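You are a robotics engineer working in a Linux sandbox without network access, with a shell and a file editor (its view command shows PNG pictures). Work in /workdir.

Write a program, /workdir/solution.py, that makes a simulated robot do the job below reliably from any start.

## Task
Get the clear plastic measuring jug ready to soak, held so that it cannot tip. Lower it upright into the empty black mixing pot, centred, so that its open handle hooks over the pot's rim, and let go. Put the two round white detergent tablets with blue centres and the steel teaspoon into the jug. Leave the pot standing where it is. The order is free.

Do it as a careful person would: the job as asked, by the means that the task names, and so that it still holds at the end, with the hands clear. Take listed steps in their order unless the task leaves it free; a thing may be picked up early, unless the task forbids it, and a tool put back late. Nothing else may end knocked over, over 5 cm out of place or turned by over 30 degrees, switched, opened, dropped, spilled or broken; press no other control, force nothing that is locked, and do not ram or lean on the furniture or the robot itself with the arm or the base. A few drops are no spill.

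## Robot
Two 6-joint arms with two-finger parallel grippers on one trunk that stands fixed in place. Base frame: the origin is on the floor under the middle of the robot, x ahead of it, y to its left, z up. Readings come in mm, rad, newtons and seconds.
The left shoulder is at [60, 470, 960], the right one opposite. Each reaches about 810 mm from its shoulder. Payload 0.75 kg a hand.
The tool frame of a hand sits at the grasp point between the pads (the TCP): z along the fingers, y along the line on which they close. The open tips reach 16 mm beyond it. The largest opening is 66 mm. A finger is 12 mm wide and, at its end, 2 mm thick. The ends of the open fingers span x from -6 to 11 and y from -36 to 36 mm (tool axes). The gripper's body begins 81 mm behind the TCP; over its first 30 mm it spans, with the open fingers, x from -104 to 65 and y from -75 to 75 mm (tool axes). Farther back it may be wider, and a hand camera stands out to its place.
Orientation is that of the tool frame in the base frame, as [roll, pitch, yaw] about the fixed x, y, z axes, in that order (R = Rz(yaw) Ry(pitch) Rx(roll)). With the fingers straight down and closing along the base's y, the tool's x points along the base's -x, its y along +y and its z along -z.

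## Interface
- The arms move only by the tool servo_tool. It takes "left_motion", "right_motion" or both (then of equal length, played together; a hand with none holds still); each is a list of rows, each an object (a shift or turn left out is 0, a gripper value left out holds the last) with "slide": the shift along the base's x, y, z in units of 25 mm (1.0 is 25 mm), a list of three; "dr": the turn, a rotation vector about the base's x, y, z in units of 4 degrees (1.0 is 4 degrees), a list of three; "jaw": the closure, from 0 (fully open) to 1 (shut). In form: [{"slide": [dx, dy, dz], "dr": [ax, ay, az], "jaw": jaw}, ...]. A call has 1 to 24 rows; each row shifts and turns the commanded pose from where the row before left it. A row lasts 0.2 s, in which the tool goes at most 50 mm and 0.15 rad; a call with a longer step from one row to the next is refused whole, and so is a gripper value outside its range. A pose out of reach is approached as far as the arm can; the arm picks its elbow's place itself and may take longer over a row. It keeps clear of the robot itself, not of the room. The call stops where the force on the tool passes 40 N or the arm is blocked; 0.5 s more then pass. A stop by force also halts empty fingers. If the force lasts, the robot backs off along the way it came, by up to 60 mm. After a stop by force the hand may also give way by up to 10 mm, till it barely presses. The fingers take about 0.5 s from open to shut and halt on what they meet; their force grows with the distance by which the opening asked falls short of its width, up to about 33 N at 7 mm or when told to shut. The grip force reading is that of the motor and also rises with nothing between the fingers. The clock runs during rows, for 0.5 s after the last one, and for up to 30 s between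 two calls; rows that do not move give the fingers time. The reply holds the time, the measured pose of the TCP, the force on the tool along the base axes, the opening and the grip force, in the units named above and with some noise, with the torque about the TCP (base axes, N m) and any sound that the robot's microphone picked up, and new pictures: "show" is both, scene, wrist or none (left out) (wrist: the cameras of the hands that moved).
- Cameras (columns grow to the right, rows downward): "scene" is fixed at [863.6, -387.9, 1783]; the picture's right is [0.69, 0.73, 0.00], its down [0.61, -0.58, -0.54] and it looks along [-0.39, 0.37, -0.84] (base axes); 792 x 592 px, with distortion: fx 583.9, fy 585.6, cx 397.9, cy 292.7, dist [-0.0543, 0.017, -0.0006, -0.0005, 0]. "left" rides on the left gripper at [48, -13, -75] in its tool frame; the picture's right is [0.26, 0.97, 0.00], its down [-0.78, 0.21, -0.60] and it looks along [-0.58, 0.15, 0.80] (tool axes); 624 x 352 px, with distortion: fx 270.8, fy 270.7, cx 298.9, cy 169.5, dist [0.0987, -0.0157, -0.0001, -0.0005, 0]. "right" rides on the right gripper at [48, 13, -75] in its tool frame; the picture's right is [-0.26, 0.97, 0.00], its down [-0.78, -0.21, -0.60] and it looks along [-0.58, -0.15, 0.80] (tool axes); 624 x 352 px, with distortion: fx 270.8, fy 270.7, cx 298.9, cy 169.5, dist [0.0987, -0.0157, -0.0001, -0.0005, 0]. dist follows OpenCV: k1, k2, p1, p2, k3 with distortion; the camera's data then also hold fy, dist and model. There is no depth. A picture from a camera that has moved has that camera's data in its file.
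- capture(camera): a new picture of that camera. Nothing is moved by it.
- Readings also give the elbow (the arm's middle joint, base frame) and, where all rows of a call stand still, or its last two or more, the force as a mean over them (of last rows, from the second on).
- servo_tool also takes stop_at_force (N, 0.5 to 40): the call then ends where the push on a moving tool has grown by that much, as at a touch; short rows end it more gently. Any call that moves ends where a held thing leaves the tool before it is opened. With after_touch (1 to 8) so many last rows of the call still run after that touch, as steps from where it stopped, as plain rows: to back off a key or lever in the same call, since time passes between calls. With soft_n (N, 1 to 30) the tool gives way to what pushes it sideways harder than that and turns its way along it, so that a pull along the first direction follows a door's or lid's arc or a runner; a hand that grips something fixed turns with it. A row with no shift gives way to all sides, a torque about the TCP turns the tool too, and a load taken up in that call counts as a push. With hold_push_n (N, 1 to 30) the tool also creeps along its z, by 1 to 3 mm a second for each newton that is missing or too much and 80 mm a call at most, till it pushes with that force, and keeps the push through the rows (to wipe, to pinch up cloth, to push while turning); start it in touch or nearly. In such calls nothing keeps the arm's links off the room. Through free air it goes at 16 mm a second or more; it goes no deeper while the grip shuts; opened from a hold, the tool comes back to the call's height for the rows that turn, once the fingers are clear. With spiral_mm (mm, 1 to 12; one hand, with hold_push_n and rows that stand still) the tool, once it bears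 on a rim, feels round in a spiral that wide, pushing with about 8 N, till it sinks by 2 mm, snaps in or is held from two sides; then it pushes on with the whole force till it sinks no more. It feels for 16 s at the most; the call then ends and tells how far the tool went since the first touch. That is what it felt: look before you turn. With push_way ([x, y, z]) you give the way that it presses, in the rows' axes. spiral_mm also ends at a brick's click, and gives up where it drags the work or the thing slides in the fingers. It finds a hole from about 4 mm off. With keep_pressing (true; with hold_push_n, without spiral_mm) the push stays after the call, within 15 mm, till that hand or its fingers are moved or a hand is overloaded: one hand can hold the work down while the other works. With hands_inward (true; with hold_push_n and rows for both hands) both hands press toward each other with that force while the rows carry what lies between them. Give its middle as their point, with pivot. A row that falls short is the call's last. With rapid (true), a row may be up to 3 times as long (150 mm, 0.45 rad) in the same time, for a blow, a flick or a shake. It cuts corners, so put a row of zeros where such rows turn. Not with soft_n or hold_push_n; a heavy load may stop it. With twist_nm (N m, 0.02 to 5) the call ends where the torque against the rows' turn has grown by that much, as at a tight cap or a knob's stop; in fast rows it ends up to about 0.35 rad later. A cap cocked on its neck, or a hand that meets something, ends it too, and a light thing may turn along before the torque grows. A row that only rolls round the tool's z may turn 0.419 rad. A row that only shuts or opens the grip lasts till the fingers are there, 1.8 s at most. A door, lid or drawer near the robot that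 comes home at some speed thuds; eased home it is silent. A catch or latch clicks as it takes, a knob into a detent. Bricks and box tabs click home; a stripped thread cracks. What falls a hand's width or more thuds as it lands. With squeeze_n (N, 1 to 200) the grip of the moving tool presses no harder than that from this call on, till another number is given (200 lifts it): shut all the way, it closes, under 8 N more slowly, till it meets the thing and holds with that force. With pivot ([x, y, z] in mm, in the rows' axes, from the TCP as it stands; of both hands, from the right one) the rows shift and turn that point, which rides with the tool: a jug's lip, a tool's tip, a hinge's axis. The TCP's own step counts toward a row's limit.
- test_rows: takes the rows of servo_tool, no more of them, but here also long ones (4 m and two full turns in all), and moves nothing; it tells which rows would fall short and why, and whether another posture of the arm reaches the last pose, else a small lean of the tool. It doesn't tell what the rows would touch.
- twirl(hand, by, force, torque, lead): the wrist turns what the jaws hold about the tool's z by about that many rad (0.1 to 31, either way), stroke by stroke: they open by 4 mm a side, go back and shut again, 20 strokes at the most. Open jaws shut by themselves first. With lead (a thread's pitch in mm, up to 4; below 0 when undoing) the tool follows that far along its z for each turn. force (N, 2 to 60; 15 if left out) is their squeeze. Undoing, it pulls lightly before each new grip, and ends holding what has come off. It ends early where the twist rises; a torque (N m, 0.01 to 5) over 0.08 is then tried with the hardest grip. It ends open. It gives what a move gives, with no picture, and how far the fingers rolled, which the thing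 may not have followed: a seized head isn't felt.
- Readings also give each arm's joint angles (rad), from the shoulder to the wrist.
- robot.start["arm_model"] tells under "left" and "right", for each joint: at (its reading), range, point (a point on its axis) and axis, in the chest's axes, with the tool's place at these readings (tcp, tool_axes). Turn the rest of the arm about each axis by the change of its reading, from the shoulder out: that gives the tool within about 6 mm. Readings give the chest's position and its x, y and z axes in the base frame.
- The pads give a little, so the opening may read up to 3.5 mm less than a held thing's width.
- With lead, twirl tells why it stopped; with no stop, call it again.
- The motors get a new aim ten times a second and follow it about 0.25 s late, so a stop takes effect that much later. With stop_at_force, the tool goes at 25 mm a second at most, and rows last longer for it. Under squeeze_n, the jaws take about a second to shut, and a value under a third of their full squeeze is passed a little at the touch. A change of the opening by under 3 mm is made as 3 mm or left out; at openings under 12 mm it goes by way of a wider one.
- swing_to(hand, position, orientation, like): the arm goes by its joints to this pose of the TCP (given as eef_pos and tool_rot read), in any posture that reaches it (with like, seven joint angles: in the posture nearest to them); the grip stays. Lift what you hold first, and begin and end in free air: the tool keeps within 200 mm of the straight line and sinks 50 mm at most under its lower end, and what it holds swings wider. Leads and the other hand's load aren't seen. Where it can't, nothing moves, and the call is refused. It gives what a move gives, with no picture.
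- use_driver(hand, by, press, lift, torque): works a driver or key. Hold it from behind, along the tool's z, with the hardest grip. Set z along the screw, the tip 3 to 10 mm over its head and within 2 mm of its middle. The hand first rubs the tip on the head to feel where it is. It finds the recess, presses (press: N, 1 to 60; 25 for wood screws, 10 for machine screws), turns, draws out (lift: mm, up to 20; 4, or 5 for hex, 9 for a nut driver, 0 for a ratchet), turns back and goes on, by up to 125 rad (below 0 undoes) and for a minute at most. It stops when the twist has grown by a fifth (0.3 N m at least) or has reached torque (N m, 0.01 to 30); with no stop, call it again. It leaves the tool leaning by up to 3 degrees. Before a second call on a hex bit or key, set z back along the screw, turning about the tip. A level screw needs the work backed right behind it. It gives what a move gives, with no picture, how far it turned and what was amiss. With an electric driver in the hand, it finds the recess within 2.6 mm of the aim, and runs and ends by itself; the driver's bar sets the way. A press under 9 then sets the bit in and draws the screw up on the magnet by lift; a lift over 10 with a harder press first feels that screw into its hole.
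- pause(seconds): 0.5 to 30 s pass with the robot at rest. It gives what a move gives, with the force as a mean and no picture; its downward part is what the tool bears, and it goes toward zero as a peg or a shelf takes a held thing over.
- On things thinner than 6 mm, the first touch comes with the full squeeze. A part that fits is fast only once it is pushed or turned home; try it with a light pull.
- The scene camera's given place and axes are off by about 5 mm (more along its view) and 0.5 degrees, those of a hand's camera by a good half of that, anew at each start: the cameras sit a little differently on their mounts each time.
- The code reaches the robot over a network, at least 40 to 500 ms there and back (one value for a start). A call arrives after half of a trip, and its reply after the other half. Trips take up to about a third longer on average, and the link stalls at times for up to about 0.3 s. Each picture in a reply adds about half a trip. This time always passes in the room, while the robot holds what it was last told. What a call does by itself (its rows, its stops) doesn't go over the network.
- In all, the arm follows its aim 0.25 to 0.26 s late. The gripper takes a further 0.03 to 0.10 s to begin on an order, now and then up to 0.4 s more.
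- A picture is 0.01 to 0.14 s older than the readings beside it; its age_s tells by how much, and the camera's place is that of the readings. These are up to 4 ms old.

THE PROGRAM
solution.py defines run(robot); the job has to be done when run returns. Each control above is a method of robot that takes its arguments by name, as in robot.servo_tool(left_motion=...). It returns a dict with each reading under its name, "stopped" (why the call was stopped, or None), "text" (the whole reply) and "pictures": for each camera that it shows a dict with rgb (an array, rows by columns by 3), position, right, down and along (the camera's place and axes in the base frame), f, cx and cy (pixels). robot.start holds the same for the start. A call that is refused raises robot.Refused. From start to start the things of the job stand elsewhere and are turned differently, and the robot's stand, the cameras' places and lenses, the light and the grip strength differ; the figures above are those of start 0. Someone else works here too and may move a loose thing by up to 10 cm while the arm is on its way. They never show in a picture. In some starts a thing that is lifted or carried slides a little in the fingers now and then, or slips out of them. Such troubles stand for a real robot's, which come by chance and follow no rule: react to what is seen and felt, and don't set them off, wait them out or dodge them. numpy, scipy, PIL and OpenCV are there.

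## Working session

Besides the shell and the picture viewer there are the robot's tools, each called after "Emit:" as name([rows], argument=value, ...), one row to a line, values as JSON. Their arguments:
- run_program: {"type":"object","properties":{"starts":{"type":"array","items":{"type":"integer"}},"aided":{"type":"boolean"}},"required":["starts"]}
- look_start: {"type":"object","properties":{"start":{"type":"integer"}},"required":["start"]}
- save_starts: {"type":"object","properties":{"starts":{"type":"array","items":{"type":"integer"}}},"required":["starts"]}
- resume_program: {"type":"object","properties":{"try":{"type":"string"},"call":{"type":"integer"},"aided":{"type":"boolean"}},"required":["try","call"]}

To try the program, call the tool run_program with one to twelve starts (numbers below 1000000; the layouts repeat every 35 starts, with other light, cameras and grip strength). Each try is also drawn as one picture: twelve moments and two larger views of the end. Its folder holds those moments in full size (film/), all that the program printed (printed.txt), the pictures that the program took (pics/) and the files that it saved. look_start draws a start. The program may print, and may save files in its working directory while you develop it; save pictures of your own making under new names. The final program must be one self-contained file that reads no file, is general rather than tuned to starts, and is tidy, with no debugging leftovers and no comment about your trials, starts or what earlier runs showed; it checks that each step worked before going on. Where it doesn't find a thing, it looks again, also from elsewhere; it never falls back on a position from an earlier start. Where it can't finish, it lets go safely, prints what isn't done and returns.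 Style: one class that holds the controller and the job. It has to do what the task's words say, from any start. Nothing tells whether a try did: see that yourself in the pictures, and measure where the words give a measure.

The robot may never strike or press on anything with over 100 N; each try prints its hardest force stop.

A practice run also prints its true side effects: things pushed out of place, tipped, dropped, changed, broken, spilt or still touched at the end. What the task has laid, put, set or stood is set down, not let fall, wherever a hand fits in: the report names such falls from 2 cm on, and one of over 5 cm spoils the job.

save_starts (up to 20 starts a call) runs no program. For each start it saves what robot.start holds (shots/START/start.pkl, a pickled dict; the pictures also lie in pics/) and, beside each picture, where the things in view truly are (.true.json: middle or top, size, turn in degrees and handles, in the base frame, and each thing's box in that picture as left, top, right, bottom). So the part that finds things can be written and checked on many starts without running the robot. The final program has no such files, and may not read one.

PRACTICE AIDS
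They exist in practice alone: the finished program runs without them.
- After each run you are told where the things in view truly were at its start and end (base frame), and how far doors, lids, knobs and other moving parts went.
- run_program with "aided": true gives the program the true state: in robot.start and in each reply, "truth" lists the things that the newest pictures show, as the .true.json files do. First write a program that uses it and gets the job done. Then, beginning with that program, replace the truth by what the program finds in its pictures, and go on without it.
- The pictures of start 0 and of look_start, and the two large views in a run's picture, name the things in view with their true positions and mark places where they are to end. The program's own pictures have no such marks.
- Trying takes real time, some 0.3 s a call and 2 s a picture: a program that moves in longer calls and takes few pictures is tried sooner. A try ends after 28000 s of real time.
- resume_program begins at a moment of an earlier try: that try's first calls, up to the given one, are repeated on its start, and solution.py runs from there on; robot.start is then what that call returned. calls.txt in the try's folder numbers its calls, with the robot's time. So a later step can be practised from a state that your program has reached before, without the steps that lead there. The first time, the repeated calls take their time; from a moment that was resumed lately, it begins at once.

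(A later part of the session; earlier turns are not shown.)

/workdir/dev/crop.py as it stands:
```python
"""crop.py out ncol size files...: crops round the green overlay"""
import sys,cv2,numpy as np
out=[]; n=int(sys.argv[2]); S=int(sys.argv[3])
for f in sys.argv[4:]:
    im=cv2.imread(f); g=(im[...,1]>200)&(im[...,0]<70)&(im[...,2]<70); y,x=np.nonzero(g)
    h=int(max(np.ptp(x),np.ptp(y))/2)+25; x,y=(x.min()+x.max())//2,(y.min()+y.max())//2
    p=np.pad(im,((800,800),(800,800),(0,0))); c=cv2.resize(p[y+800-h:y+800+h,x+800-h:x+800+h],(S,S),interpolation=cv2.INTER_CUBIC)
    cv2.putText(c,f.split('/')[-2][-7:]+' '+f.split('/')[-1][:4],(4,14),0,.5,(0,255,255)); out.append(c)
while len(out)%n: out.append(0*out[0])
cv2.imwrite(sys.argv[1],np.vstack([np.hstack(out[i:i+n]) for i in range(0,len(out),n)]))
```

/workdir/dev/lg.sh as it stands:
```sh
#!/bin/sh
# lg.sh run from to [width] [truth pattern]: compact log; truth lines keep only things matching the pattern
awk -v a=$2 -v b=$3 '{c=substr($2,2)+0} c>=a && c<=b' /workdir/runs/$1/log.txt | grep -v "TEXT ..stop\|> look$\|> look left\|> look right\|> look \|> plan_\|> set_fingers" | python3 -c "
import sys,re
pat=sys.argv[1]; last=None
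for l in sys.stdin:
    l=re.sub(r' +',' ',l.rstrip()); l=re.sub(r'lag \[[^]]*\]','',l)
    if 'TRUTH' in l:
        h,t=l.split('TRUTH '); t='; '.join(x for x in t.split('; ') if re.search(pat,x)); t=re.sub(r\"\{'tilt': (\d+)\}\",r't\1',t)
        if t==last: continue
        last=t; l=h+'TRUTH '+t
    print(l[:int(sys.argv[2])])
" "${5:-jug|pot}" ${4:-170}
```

View /workdir/runs/032_start143/film.png

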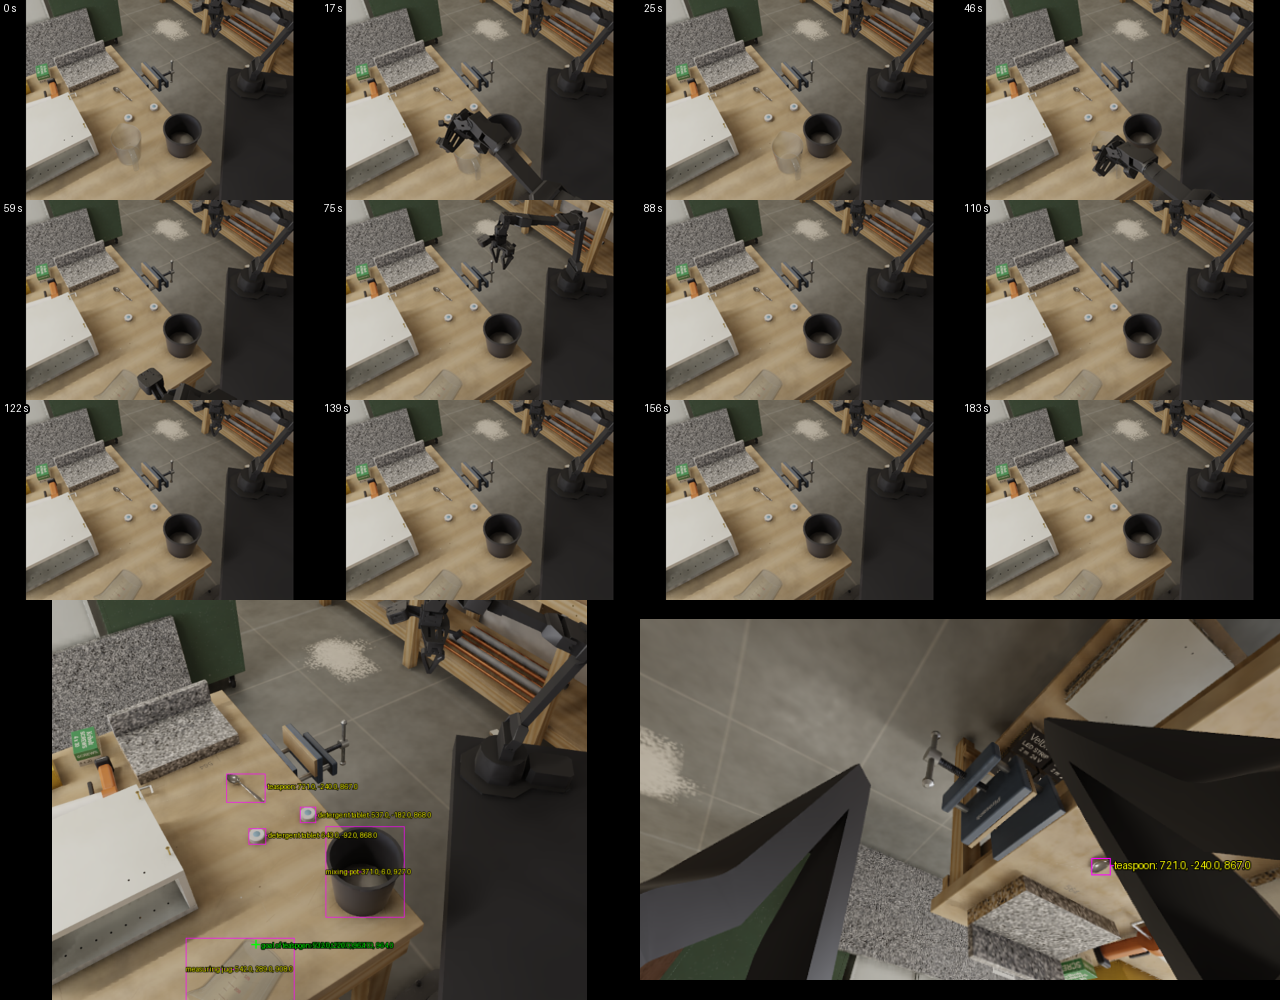

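```bash
cd /workdir && grep "> pick_up right spoon\|> draw_in\|> size_up right spoon\|> grip right spoon\|PRINT\|  spoon \[\|> close_in right spoon" runs/032_start215/log.txt | cut -c1-130 | tail -48
```

```text
 435.9 c273   spoon [622.9 -120.4 859.3 | 0.0 0.0 -56.1]
 443.5 c276 > pick_up right spoon [-16.3 -3.8 15.8 | 139.2 -15.4 -167.1]
 443.5 c276   > size_up right spoon [-16.3 -3.8 15.8 | 139.2 -15.4 -167.1]
 448.0 c279   > close_in right spoon [-16.3 -3.3 16.3 | 145.4 -16.7 -168.8] 60 26
 472.1 c303   > grip right spoon [-16.3 -3.3 16.3 | 145.4 -16.7 -168.8]
 475.2 c305 PRINT Trouble: the right hand has not got where it was sent
 493.7 c319   spoon [627.1 -121.7 860.3 | 0.0 0.0 -57.1]
 501.4 c322 > pick_up right spoon [11.7 -3.5 16.1 | 142.3 -16.1 -167.9]
 501.4 c322   > size_up right spoon [11.7 -3.5 16.1 | 142.3 -16.1 -167.9]
 505.7 c325   > close_in right spoon [12.3 -3.3 15.7 | 141.3 -20.0 -164.7] 60 26
 528.6 c347   > grip right spoon [12.3 -3.3 15.7 | 141.3 -20.0 -164.7]
 529.8 c348 PRINT Trouble: the spoon is not in the fingers
 538.3 c352   spoon [636.5 -103.1 859.1 | 0.0 0.0 -50.6]
 538.3 c352 > draw_in spoon
 538.3 c352   > size_up right spoon [47.0 -8.3 20.2 | -180.0 42.0 -90.0]
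 546.8 c355   > close_in right spoon [47.0 -6.7 20.6 | 180.0 36.0 -90.0] 60 34
 578.5 c380   spoon [647.0 -93.0 859.0 | 0.0 0.0 -48.1]
 585.7 c383 > pick_up right spoon [-17.0 -4.2 15.4 | 134.0 -10.5 -169.3]
 585.7 c383   > size_up right spoon [-17.0 -4.2 15.4 | 134.0 -10.5 -169.3]
 590.2 c386   > close_in right spoon [-16.9 -4.1 15.8 | 137.0 -11.1 -169.8] 60 26
 614.9 c410   > grip right spoon [-16.9 -4.1 15.8 | 137.0 -11.1 -169.8]
 616.1 c411 PRINT Trouble: the spoon is not in the fingers
 624.9 c415   spoon [667.3 -78.7 859.4 | 0.0 0.0 -58.9]
 624.9 c415 > draw_in spoon
 624.9 c415   > size_up right spoon [48.7 -9.5 19.7 | 180.0 48.0 -80.0]
 633.3 c418   > close_in right spoon [50.3 -9.1 19.7 | -180.0 48.0 -70.0] 60 34
 662.5 c438   spoon [673.8 -76.4 859.4 | 0.0 0.0 -58.2]
 662.5 c438 > draw_in spoon
 662.5 c438   > size_up right spoon [47.0 -9.7 19.7 | 180.0 48.0 -90.0]
 670.7 c441   > close_in right spoon [48.7 -9.5 19.7 | 180.0 48.0 -80.0] 60 34
 698.2 c457   spoon [678.4 -74.6 859.3 | 0.0 0.0 -57.7]
 698.2 c457 > draw_in spoon
 698.2 c457   > size_up right spoon [47.0 -9.7 19.7 | 180.0 48.0 -90.0]
 706.2 c460   > close_in right spoon [47.0 -9.7 19.7 | 180.0 48.0 -90.0] 60 34
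 738.8 c482   spoon [682.3 -72.7 859.0 | 0.0 0.0 -57.5]
 738.8 c482 > draw_in spoon
 738.8 c482   > size_up right spoon [47.0 -9.7 19.7 | 180.0 48.0 -90.0]
 746.9 c485   > close_in right spoon [47.0 -9.7 19.7 | 180.0 48.0 -90.0] 60 34
 774.2 c502   spoon [684.9 -70.3 859.4 | 0.0 0.0 -52.6]
 774.2 c502 > draw_in spoon
 774.2 c502   > size_up right spoon [47.0 -9.7 19.7 | 180.0 48.0 -90.0]
 782.3 c505   > close_in right spoon [48.9 -10.8 18.9 | 180.0 54.0 -80.0] 60 34
 810.4 c523   spoon [690.1 -69.1 859.7 | 0.0 0.0 -51.6]
 810.4 c523 > draw_in spoon
 810.4 c523   > size_up right spoon [47.0 -11.0 18.9 | -180.0 54.0 -90.0]
 818.2 c526   > close_in right spoon [47.0 -11.0 18.9 | -180.0 54.0 -90.0] 60 34
 846.6 c544   spoon [692.5 -65.1 859.0 | 0.0 0.0 -52.5]
 846.6 c544 PRINT Not done: 1 spoon(s) still on the bench
```

```bash
cd /workdir && grep "> grip right spoon\|PRINT\|  spoon \[\|STOPPED" runs/032_start215/log.txt | cut -c1-130 | head -24; sh dev/lg.sh 032_start215 279 305 150 | grep -v "^.*> look" | head -40; python3 dev/crop.py /tmp/v.png 3 400 runs/032_start215/d279.jpg runs/032_start215/d28[1-5].jpg runs/032_start215/d35[5-9].jpg runs/032_start215/d360.jpg 2>&1 | tail -1
```

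```text
   3.5 c2     spoon [731.5 -248.9 858.6 | 0.0 0.0 -89.8]
  89.8 c55    spoon [731.5 -248.8 858.7 | 0.0 0.0 -89.8]
 111.7 c65  PRINT Trouble: the tablet is not where it was
 117.8 c68    spoon [731.5 -248.9 858.7 | 0.0 0.0 -89.8]
 144.9 c82    STOPPED stopped in row 6 (right hand): the held thing left the tool; the commanded pose is now the measured one
 146.8 c82  PRINT Trouble: stopped in row 6 (right hand): the held thing left the tool; the commanded pose is now the measured one
 161.6 c93    spoon [731.5 -248.9 858.7 | 0.0 0.0 -89.9]
 241.8 c142   > grip right spoon [12.2 -3.5 15.5 | 138.2 -19.2 -163.6]
 244.9 c146     STOPPED stopped in row 8 (right hand): the held thing left the tool; the commanded pose is now the measured one
 248.8 c146 PRINT Trouble: stopped in row 8 (right hand): the held thing left the tool; the commanded pose is now the measured one
 256.5 c150   spoon [645.1 -225.3 859.6 | 0.0 0.0 -48.0]
 291.2 c176   > grip right spoon [-8.8 -2.1 18.7 | 166.8 24.4 174.5]
 294.2 c180     STOPPED stopped in row 6 (right hand): the held thing left the tool; the commanded pose is now the measured one
 297.7 c180 PRINT Trouble: stopped in row 6 (right hand): the held thing left the tool; the commanded pose is now the measured one
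 304.8 c184   spoon [600.6 -135.5 859.1 | 0.0 0.0 -46.5]
 339.3 c212   > grip right spoon [-16.3 -3.0 16.4 | 148.4 -17.2 -169.7]
 340.3 c213 PRINT Trouble: the spoon is not in the fingers
 348.2 c217   spoon [611.9 -134.2 859.8 | 0.0 0.0 -58.8]
 426.8 c268   > grip right spoon [12.2 -2.2 16.2 | 153.8 -22.7 -169.3]
 428.1 c269 PRINT Trouble: the spoon is not in the fingers
 435.9 c273   spoon [622.9 -120.4 859.3 | 0.0 0.0 -56.1]
 472.1 c303   > grip right spoon [-16.3 -3.3 16.3 | 145.4 -16.7 -168.8]
 475.2 c305 PRINT Trouble: the right hand has not got where it was sent
 493.7 c319   spoon [627.1 -121.7 860.3 | 0.0 0.0 -57.1]
 448.0 c279 track o67 d279 q=0.71 [615.1 -107.6 858.7 | -0.0 -0.6 -57.3] moved [-3. 7.6 0.8] [-0.5 -0.3 -1.1]
 448.0 c279 > close_in right spoon [-16.3 -3.3 16.3 | 145.4 -16.7 -168.8] 60 26
 448.0 c279 > travel right [588.4 -129.0 922.4 | 145.5 -16.1 133.9]
 451.1 c280 at [-0.1 -2.6 -3.3] [-0.1 0.6 -0.5]  F [-17.9 -9.4 0.8] w 66.0
 451.1 c281 track o67 d281 q=0.74 [622.7 -109.6 853.4 | -0.1 -0.3 -57.3] moved [ 7.6 -2.1 -5.3] [ 0.2 0.2 -0. ]
 451.1 c281 > glide right [604.7 -112.2 890.2 | 145.5 -16.4 133.9] 12 2.5
 453.5 c282 at [-0.2 -0.1 1.8] [-0.4 -0.1 -0.4]  F [-21.3 -11.6 2.4] w 66.0
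 453.5 c283 track o67 d283 q=0.73 [622.9 -110.4 853.3 | -0.1 -0.3 -57.2] moved [ 0.3 -0.8 -0.1] [-0. -0. 0.1]
 455.3 c284 width 25.9 grip 0.1
 455.3 c284 > glide right [608.8 -104.0 877.4 | 145.5 -16.4 134.0] 5 2
 461.9 c291 at [0.7 0.8 2.9] [ 0.5 -0.2 -0. ]  F [ 8.1 0.9 19. ] w 25.8
 461.9 c291 > feel_down right [611.3 -98.4 869.5 | 145.5 -16.4 134.0] 5 -10 6
 466.9 c297 at [ 2.5 -1.7 11.1] [ 0.5 -0.7 -0.4]  F [12.9 2. 18.9] w 25.5
 468.1 c298 width 12.3 grip 0.1
 468.1 c298 > feel_down right [611.3 -98.4 869.5 | 145.5 -16.4 134.0] 5 -10 6
 472.1 c303 at [ 2.4 -1.7 7.4] [ 0.1 -0.2 0.2]  F [-7.5 -7.7 16.9] w 12.4
 472.1 c303 > grip right spoon [-16.3 -3.3 16.3 | 145.4 -16.7 -168.8]
 473.4 c304 width 1.8 grip 32.4
 475.2 c305 PRINT Trouble: the right hand has not got where it was sent
 475.2 c305 > make_safe
 475.2 c305 > put_back right
 475.2 c305 > rise right 20.0
```

```bash
cd /workdir && python3 - <<'EOF'
import cv2,numpy as np,glob
fs=['d273','d279','d281','d283','d355','d357']
fs=[f'runs/032_start215/{f}.jpg' for f in fs]
im=[cv2.imread(f) for f in fs]
im[0]=im[0][500:940,150:930]
im=[cv2.resize(i,(780,440)) for i in im if i is not None]
cv2.imwrite('/tmp/v.png',np.vstack([np.hstack(im[i:i+2]) for i in range(0,len(im)//2*2,2)]))
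EOF
```

```text
(no output)
```

View /tmp/v.png

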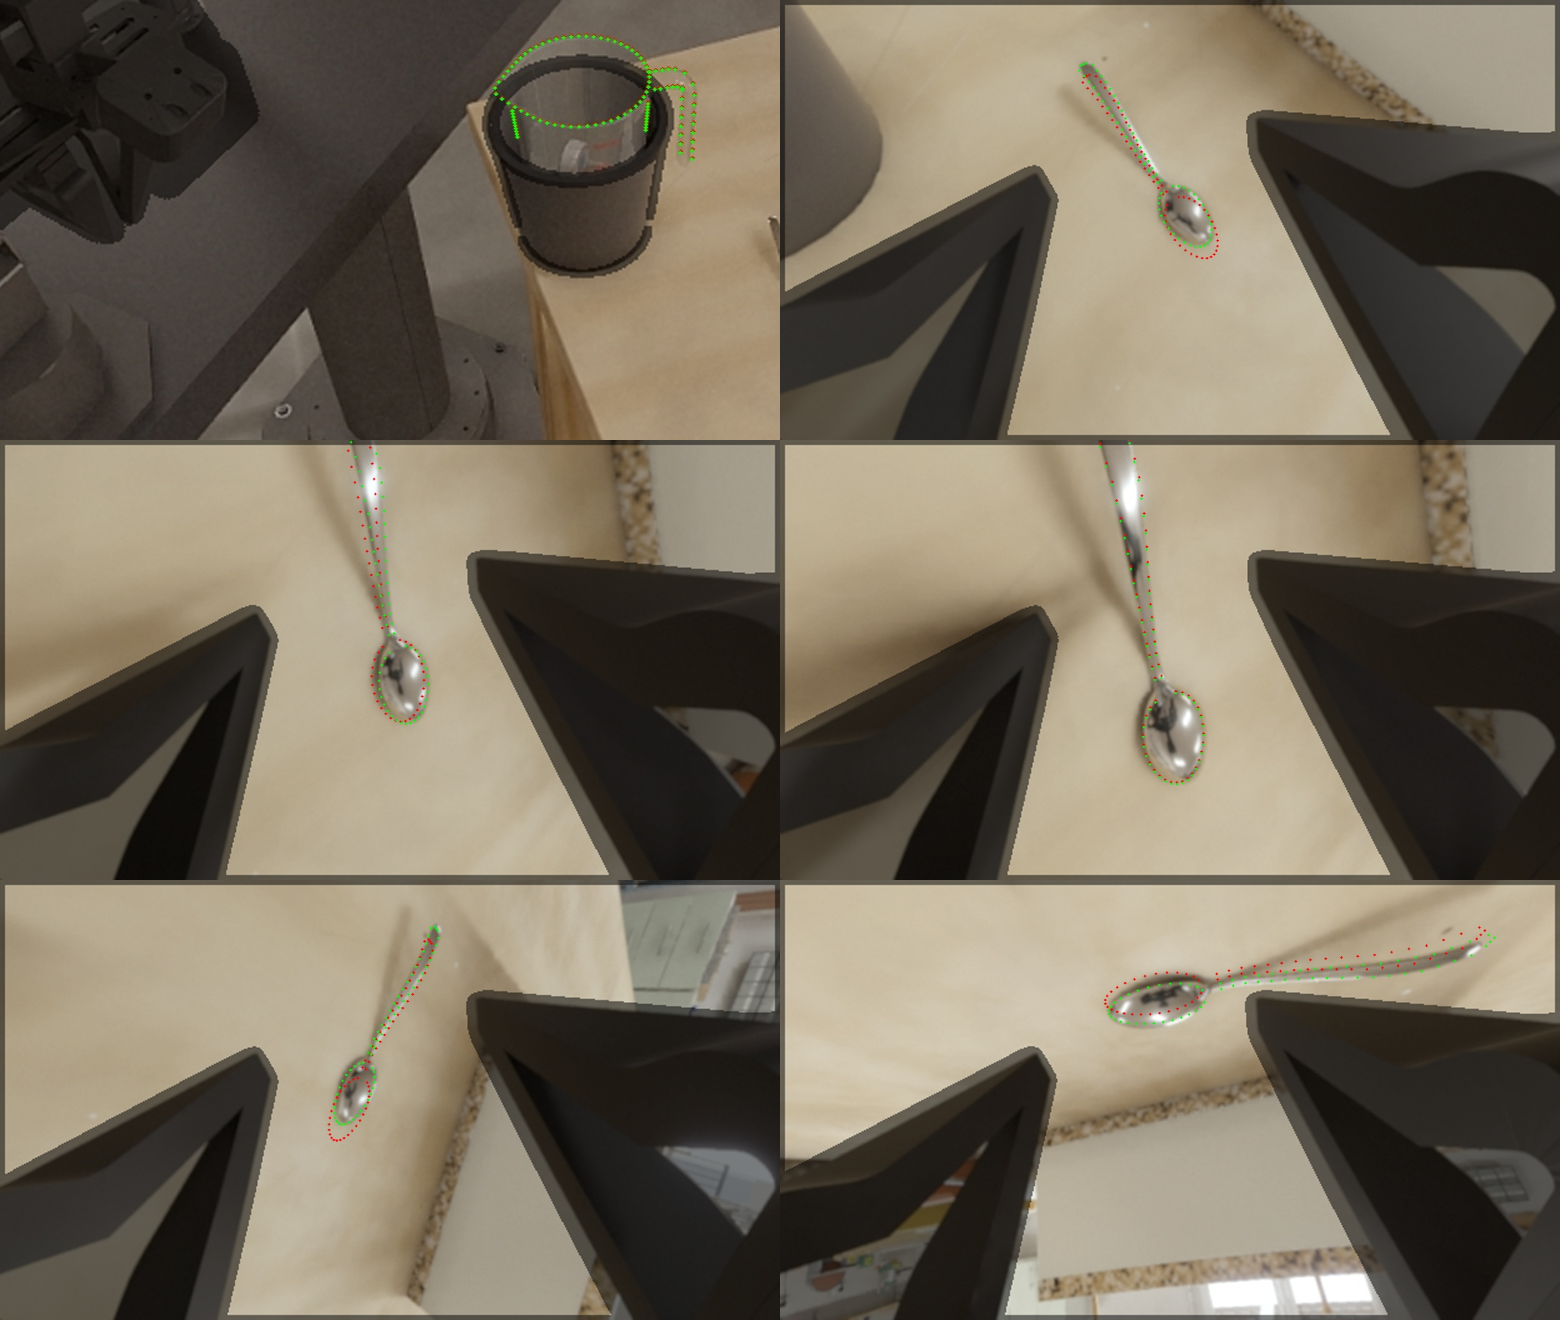

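```bash
cd /workdir && awk '{c=substr($2,2)+0} (c>=188 && c<=213)||(c>=283&&c<=308)||(c>=326&&c<=348)' runs/032_start215/log.txt | grep -v "> look\|> set_f\|TEXT\|TRUTH" | sed 's/  */ /g' | cut -c1-170
```

```text
 314.6 c188 width 65.7 grip 0.0
 314.6 c188 > travel right [560.3 -182.1 978.4 | 144.0 -18.7 157.8]
 317.3 c189 at [-0. -0.7 -4.5] [-0.2 0.3 0.2] lag [ 4.6 5.5 30.6 0.7 -1.3 -0.3] F [ 0.3 -0.8 5.8] w 65.7
 317.3 c190 track o67 d190 q=0.73 [596.3 -126.5 857.5 | -0.2 1.6 -46.4] moved [ 0.8 4.6 -0.1] [1. 1.3 0.1]
 317.3 c190 > plan_loading spoon
 317.3 c190 > close_in right spoon [-16.3 -3.0 16.4 | 148.4 -17.2 -169.7] 60 26
 317.3 c190 > travel right [578.1 -152.3 922.7 | 148.4 -18.8 144.0]
 319.7 c191 at [-2.3 1.1 -2.5] [-0.1 0.6 0.4] lag [ 6.2 4.7 32.4 0.7 -1.7 -0.5] F [-5.8 -2.7 2.7] w 65.7
 319.7 c192 track o67 d192 q=0.74 [601.6 -125.6 851.8 | -0.2 1.5 -46.4] moved [ 5.3 0.9 -5.6] [-0. -0.1 -0.1]
 319.7 c192 > glide right [586.3 -131.4 889.7 | 148.4 -18.7 143.9] 12 2.5
 322.1 c193 at [ 0.5 -0.3 0.8] [-0. 0. -0.1] lag [ 5.8 4.9 31.8 0.7 -1.7 -0.5] F [-20.4 -10.6 1.9] w 65.7
 322.1 c194 track o67 d194 q=0.73 [602.3 -126.8 852.1 | -0.2 1.4 -46.6] moved [ 0.7 -1.2 0.2] [-0.1 -0.1 -0.1]
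 323.9 c195 width 25.6 grip 0.0
 323.9 c195 > glide right [588.3 -123.2 877.0 | 148.4 -18.6 143.8] 5 2
 328.2 c199 at [ 1.4 -0.4 3.3] [ 1.5 0.2 -0.9] lag [ 5.8 4.9 31.8 0.7 -1.7 -0.5] F [19.8 5.9 11.1] w 25.1
 328.2 c199 > feel_down right [589.2 -117.3 868.9 | 148.4 -18.6 143.8] 5 -10 6
 333.1 c205 at [ 2. 1.2 11.7] [ 0.6 -0.7 0.2] lag [ 5. 7.3 27.9 0.7 -1.4 -0.1] F [-23.1 -13.3 4. ] w 25.6
 334.4 c206 width 12.8 grip 0.0
 334.4 c206 > feel_down right [589.2 -117.3 868.9 | 148.4 -18.6 143.8] 5 -10 6
 339.3 c212 at [-0.5 3.5 8.1] [ 0.6 -0.1 0. ] lag [ 5.3 5.1 27.3 0.4 -1.2 -0.3] F [-19.7 -8.7 5.2] w 12.2
 339.3 c212 > grip right spoon [-16.3 -3.0 16.4 | 148.4 -17.2 -169.7]
 340.3 c213 width 0.0 grip 25.5
 340.3 c213 PRINT Trouble: the spoon is not in the fingers
 340.3 c213 > make_safe
 340.3 c213 > let_go right
 453.5 c283 track o67 d283 q=0.73 [622.9 -110.4 853.3 | -0.1 -0.3 -57.2] moved [ 0.3 -0.8 -0.1] [-0. -0. 0.1]
 455.3 c284 width 25.9 grip 0.1
 455.3 c284 > glide right [608.8 -104.0 877.4 | 145.5 -16.4 134.0] 5 2
 461.9 c291 at [0.7 0.8 2.9] [ 0.5 -0.2 -0. ] lag [ 5.6 2. 15. -1. -0.5 -0.1] F [ 8.1 0.9 19. ] w 25.8
 461.9 c291 > feel_down right [611.3 -98.4 869.5 | 145.5 -16.4 134.0] 5 -10 6
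 466.9 c297 at [ 2.5 -1.7 11.1] [ 0.5 -0.7 -0.4] lag [ 4.5 3.3 13. -0.9 -0.4 0. ] F [12.9 2. 18.9] w 25.5
 468.1 c298 width 12.3 grip 0.1
 468.1 c298 > feel_down right [611.3 -98.4 869.5 | 145.5 -16.4 134.0] 5 -10 6
 472.1 c303 at [ 2.4 -1.7 7.4] [ 0.1 -0.2 0.2] lag [ 4. 4. 12.4 -1. -0.3 0.1] F [-7.5 -7.7 16.9] w 12.4
 472.1 c303 > grip right spoon [-16.3 -3.3 16.3 | 145.4 -16.7 -168.8]
 473.4 c304 width 1.8 grip 32.4
 475.2 c305 PRINT Trouble: the right hand has not got where it was sent
 475.2 c305 > make_safe
 475.2 c305 > put_back right
 475.2 c305 > rise right 20.0
 476.6 c306 > travel right [613.7 -99.5 908.1 | 145.1 -16.2 134.4]
 478.1 c307 at [ 2.3 -0.2 6.3] [-0.2 -0.8 -0.1] lag [ 6.6 5.6 36.6 0.9 -1.8 -0.5] F [-23. -12.1 -1.7] w 1.6
 478.1 c307 > glide right [614.0 -99.3 888.1 | 145.1 -16.2 134.4] 8 4
 479.9 c308 at [-1.5 1.8 1.3] [ 0.2 -0.2 0.2] lag [ 7.7 4.3 35.7 0.7 -1.7 -0.6] F [3.8 1.2 5.2] w 1.6
 479.9 c308 > feel_down right [614.0 -99.3 874.1 | 145.1 -16.2 134.4] 10 -8 4
 508.7 c326 at [-1.5 -0.8 -2.1] [-0.3 0.5 -0.2] lag [ 7.4 5.2 33. 0.5 -1.7 -0.5] F [-1.9 -1.8 4.4] w 66.0
 508.7 c327 track spoon d327 q=0.68 [621.6 -105.0 853.4 | 0.7 -2.5 -51.2] moved [ 2.6 0.8 -4.1] [-0.9 -0.5 4.7]
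 508.7 c327 > glide right [621.5 -133.0 889.0 | 141.3 -17.4 144.2] 12 2.5
 513.6 c331 at [ 1.4 -0.4 3.8] [ 1.1 0.2 -1. ] lag [ 7.4 5.2 33. 0.5 -1.7 -0.5] F [16.7 3.2 9.7] w 65.5
 513.6 c332 track spoon d332 q=0.68 [620.2 -105.0 855.8 | 0.8 -2.8 -50.1] moved [-1.4 -0. 2.5] [-0.2 -0.2 1. ]
 515.4 c333 width 25.5 grip 0.0
 515.4 c333 > glide right [623.2 -122.5 879.6 | 141.3 -17.1 145.2] 5 2
 518.3 c335 at [ 0.6 -0.4 1.1] [-0.3 -0. -0. ] lag [ 7. 6.7 31.3 0.8 -1.5 -0.3] F [-15.8 -5.9 2.3] w 25.5
 518.3 c335 > feel_down right [624.9 -116.1 872.1 | 141.3 -17.1 145.2] 5 -10 6
 523.3 c341 at [ 2.3 -0.2 8.5] [ 0.9 -0.6 -0.5] lag [ 6.7 7.4 30.8 0.7 -1.5 -0.3] F [9.3 0.7 9.7] w 25.5
 524.5 c342 width 13.3 grip 0.0
 524.5 c342 > feel_down right [624.9 -116.1 872.1 | 141.3 -17.1 145.2] 5 -10 6
 528.6 c347 at [1.2 1.8 4.8] [ 0.7 -0.5 -0.1] lag [ 6.7 7.4 30.8 0.7 -1.5 -0.3] F [-18. -10.5 6.5] w 13.3
 528.6 c347 > grip right spoon [12.3 -3.3 15.7 | 141.3 -20.0 -164.7]
 529.8 c348 width 0.0 grip 23.4
 529.8 c348 PRINT Trouble: the spoon is not in the fingers
 529.8 c348 > make_safe
 529.8 c348 > let_go right
```

```bash
cd /workdir; cp -r src /tmp/src_032; wc -l src/*.py; cat src/a_geometry.py src/b_shapes.py
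```

```text
   83 src/a_geometry.py
  114 src/b_shapes.py
  276 src/c_vision.py
  170 src/d_arm.py
  928 src/e_job.py
 1571 total
"""Stands the measuring jug in the mixing pot, then puts the tablets and the teaspoon into it.

Things are found by laying outlines of their shapes over the edges in the pictures. The scene
camera tells roughly where they are; every grasp and release is then steered by a hand's camera,
so that errors in the arm's readings cancel. Lengths are in mm, angles in rad, poses 4 x 4.
"""
import itertools
from types import SimpleNamespace

import cv2
import numpy as np
from scipy.spatial.transform import Rotation

X, Y, Z = np.eye(3)
DEG = np.pi / 180
BENCH = 860.0                                # nominal height of the bench top
WORKSPACE = ((250, 830), (-500, 500))        # x and y that the hands can serve


# ---------------------------------------------------------------- geometry

def norm(v):
    return np.linalg.norm(v, axis=-1)


def unit(v):
    return v / (norm(v)[..., None] + 1e-9)


def dot(a, b):
    return np.sum(a * b, axis=-1, keepdims=True)


def grid(*axes):
    return np.array(list(itertools.product(*axes)), float)


def heading(v):
    return np.arctan2(v[..., 1], v[..., 0])


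def shift(p):
    p = np.asarray(p, float)
    T = np.tile(np.eye(4), p.shape[:-1] + (1, 1))
    T[..., :3, 3] = p
    return T


def turn(axis, angle=1.0):
    v = np.asarray(angle, float)[..., None] * axis
    T = shift(0 * v)
    T[..., :3, :3] = Rotation.from_rotvec(v.reshape(-1, 3)).as_matrix().reshape(v.shape + (3,))
    return T


def place(T):
    return T[..., :3, 3]


def apply(T, points):
    return np.asarray(points, float) @ np.swapaxes(T[..., :3, :3], -1, -2) + (
        place(T)[..., None, :] if np.ndim(points) > 1 else place(T))


def nudged(T, d):
    """T shifted by d[:3] and turned about its own origin by d[3:], both in base axes."""
    return shift(place(T) + d[..., :3]) @ turn(d[..., 3:]) @ shift(-place(T)) @ T


def difference(A, B):
    """The nudge that takes B to A."""
    return np.r_[place(A) - place(B), Rotation.from_matrix(A[:3, :3] @ B[:3, :3].T).as_rotvec()]


def levelled(T):
    return shift(place(T)) @ turn(Z, heading(T[:3, 0]))


def lean(T):
    return np.arccos(np.clip(T[..., 2, 2], -1, 1))


inverse = np.linalg.inv


# ---------------------------------------------------------------- shapes
# An outline is a table of rows: point, direction, two half axes of the section round the point
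# (zero for a sharp edge), the way that it faces (zero if seen from all sides) and a weight.

def edge(points, weight=1.0):
    points = np.asarray(points, float)
    return np.c_[points, unit(np.gradient(points, axis=0)), np.zeros((len(points), 9)),
                 np.full(len(points), weight)]


def circle(count):
    a = (np.arange(count) + 0.5) * 2 * np.pi / count
    return np.c_[np.cos(a), np.sin(a), 0 * a]


def loop(points, weight=1.0):
    return edge(np.r_[points[-1:], points, points[:1]], weight)[1:-1]


def ring(radius, height, count, weight=1.0, solid=False):
    rows = loop(circle(count) * radius + height * Z, weight)
    rows[:, 12:15] = circle(count) * solid
    return rows


def tube(points, wide, thick):
    """Both flanks of a rod whose middle line lies in the x-z plane."""
    rows = edge(points)
    rows[:, 6:9] = np.reshape(wide, (-1, 1)) * Y
    rows[:, 9:12] = np.reshape(thick, (-1, 1)) * np.cross(rows[:, 3:6], Y)
    other = rows.copy()
    other[:, 3:6] *= -1
    return np.r_[rows, other]


def cone(low, high, count):
    """Flanks of a cone between two pairs of radius and height."""
    radius, height = np.linspace(low, high, count).T
    return tube(np.outer(height, Z), radius, radius)


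def moved(outline, T):
    turned = (outline[:, :15].reshape(-1, 3) @ T[:3, :3].T).reshape(-1, 15)
    return np.c_[turned[:, :3] + place(T), turned[:, 3:], outline[:, 15]]


def jug_rim(spout=11.8):
    """The jug stands on its origin, with the spout toward -x and the handle toward +x."""
    off = np.abs(heading(-circle(56)))[:, None]
    bulge = spout * np.clip(1 - (np.hypot(off, 0.08) - 0.08) / 0.66, 0, 1) ** 2.3
    return ring(58.9 + bulge, JUG_HEIGHT, 56)


def jug_wall(low):
    """The jug's outline from this height up to near its rim."""
    flanks = cone(*((49.9 + 0.067 * z, z) for z in (max(low, 8), 118)), 10)
    return flanks if low > 0 else np.r_[ring(48.6, 1, 32), flanks]


def pot_outline(density):
    return np.r_[ring(78.4, POT_HEIGHT, 20 * density), ring(71.2, POT_HEIGHT, 20 * density),
                 ring(60.6, 0, 18 * density, solid=True), cone((61.8, 10), (74.5, 115), 5 * density)]


def spoon_middle(x):
    """The middle line of the spoon, whose bowl lies toward +x."""
    z = np.interp(x, [-70, -52, -38, -15, 10, 24, 30], [4.3, 1.5, 2.6, 8, 11.8, 11, 8])
    return np.stack([x, 0 * x, z], -1)


def spoon_outline():
    c = circle(30)
    bowl = loop(np.c_[47.4 + 21.8 * c[:, 0], 14.5 * c[:, 1] * (1 - 0.09 * c[:, 0]), [8.2] * 30])
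    x = np.linspace(-67, 19, 18)
    return np.r_[bowl[c[:, 0] > -0.98], edge([[-70, y, 4.3] for y in (-2, 0, 2)]),
                 tube(spoon_middle(x), np.interp(x, [-66, -45, -15, 10], [5, 4.4, 2.5, 1.4]), 1)]


def finger_outline(opening):
    along = np.linspace(0.06, 0.7, 10)[:, None]
    front, back = np.array([8, 0, 16.2]), np.array([-1.4, 0, 16.2])
    lines = [(front + 3.1 * Y) * (1 - along) + along * [19.7, 26, -40],
             back * (1 - along) + along * [-21.9, 5.7, -40],
             front + (back - front) * np.linspace(0.2, 0.8, 6)[:, None]]
    return np.concatenate([edge((line + opening / 2 * Y) * [1, side, 1])
                           for line in lines for side in (-1, 1)])


JUG_HEIGHT, POT_HEIGHT = 145.0, 135.0
HANDLE = np.array([[x, 0, 132] for x in (63, 68, 74, 79)]
                  + [[84, 0, 131], [90.5, 0, 127], [94.4, 0, 120]]
                  + [[95, 0, z] for z in np.linspace(113, 37, 8)])
HANDLED = ('jug', 'spoon')                   # the things whose turn can be seen
ROUND_JUG = np.r_[jug_rim(0), jug_wall(0)]
JUG_TOP = np.r_[jug_rim(), tube(HANDLE, 10.4, 4.8)]
PLAIN_TABLET = np.r_[ring(19.4, 15, 32), ring(19, 2, 32, 0.6, solid=True),
                     cone((19.5, 5), (19.5, 11), 3)]
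OUTLINES = {
    'jug': np.r_[JUG_TOP, jug_wall(0)],
    'pot': pot_outline(2),
    'tablet': np.r_[PLAIN_TABLET, ring(8.2, 16.6, 24)],
    'spoon': spoon_outline(),
}
UPTURNED = {                                 # as they may lie after a fall
    'tablet': PLAIN_TABLET,
    'spoon': moved(spoon_outline(), shift(13.5 * Z) @ turn(Y, 4 * DEG) @ turn(X, np.pi)),
}


def jug_outside(height):
    """What shows of the jug's outline when its base is at this height in the pot."""
    return np.r_[JUG_TOP, jug_wall(min(POT_HEIGHT - height - 16 * (height < 120), 100))]
```

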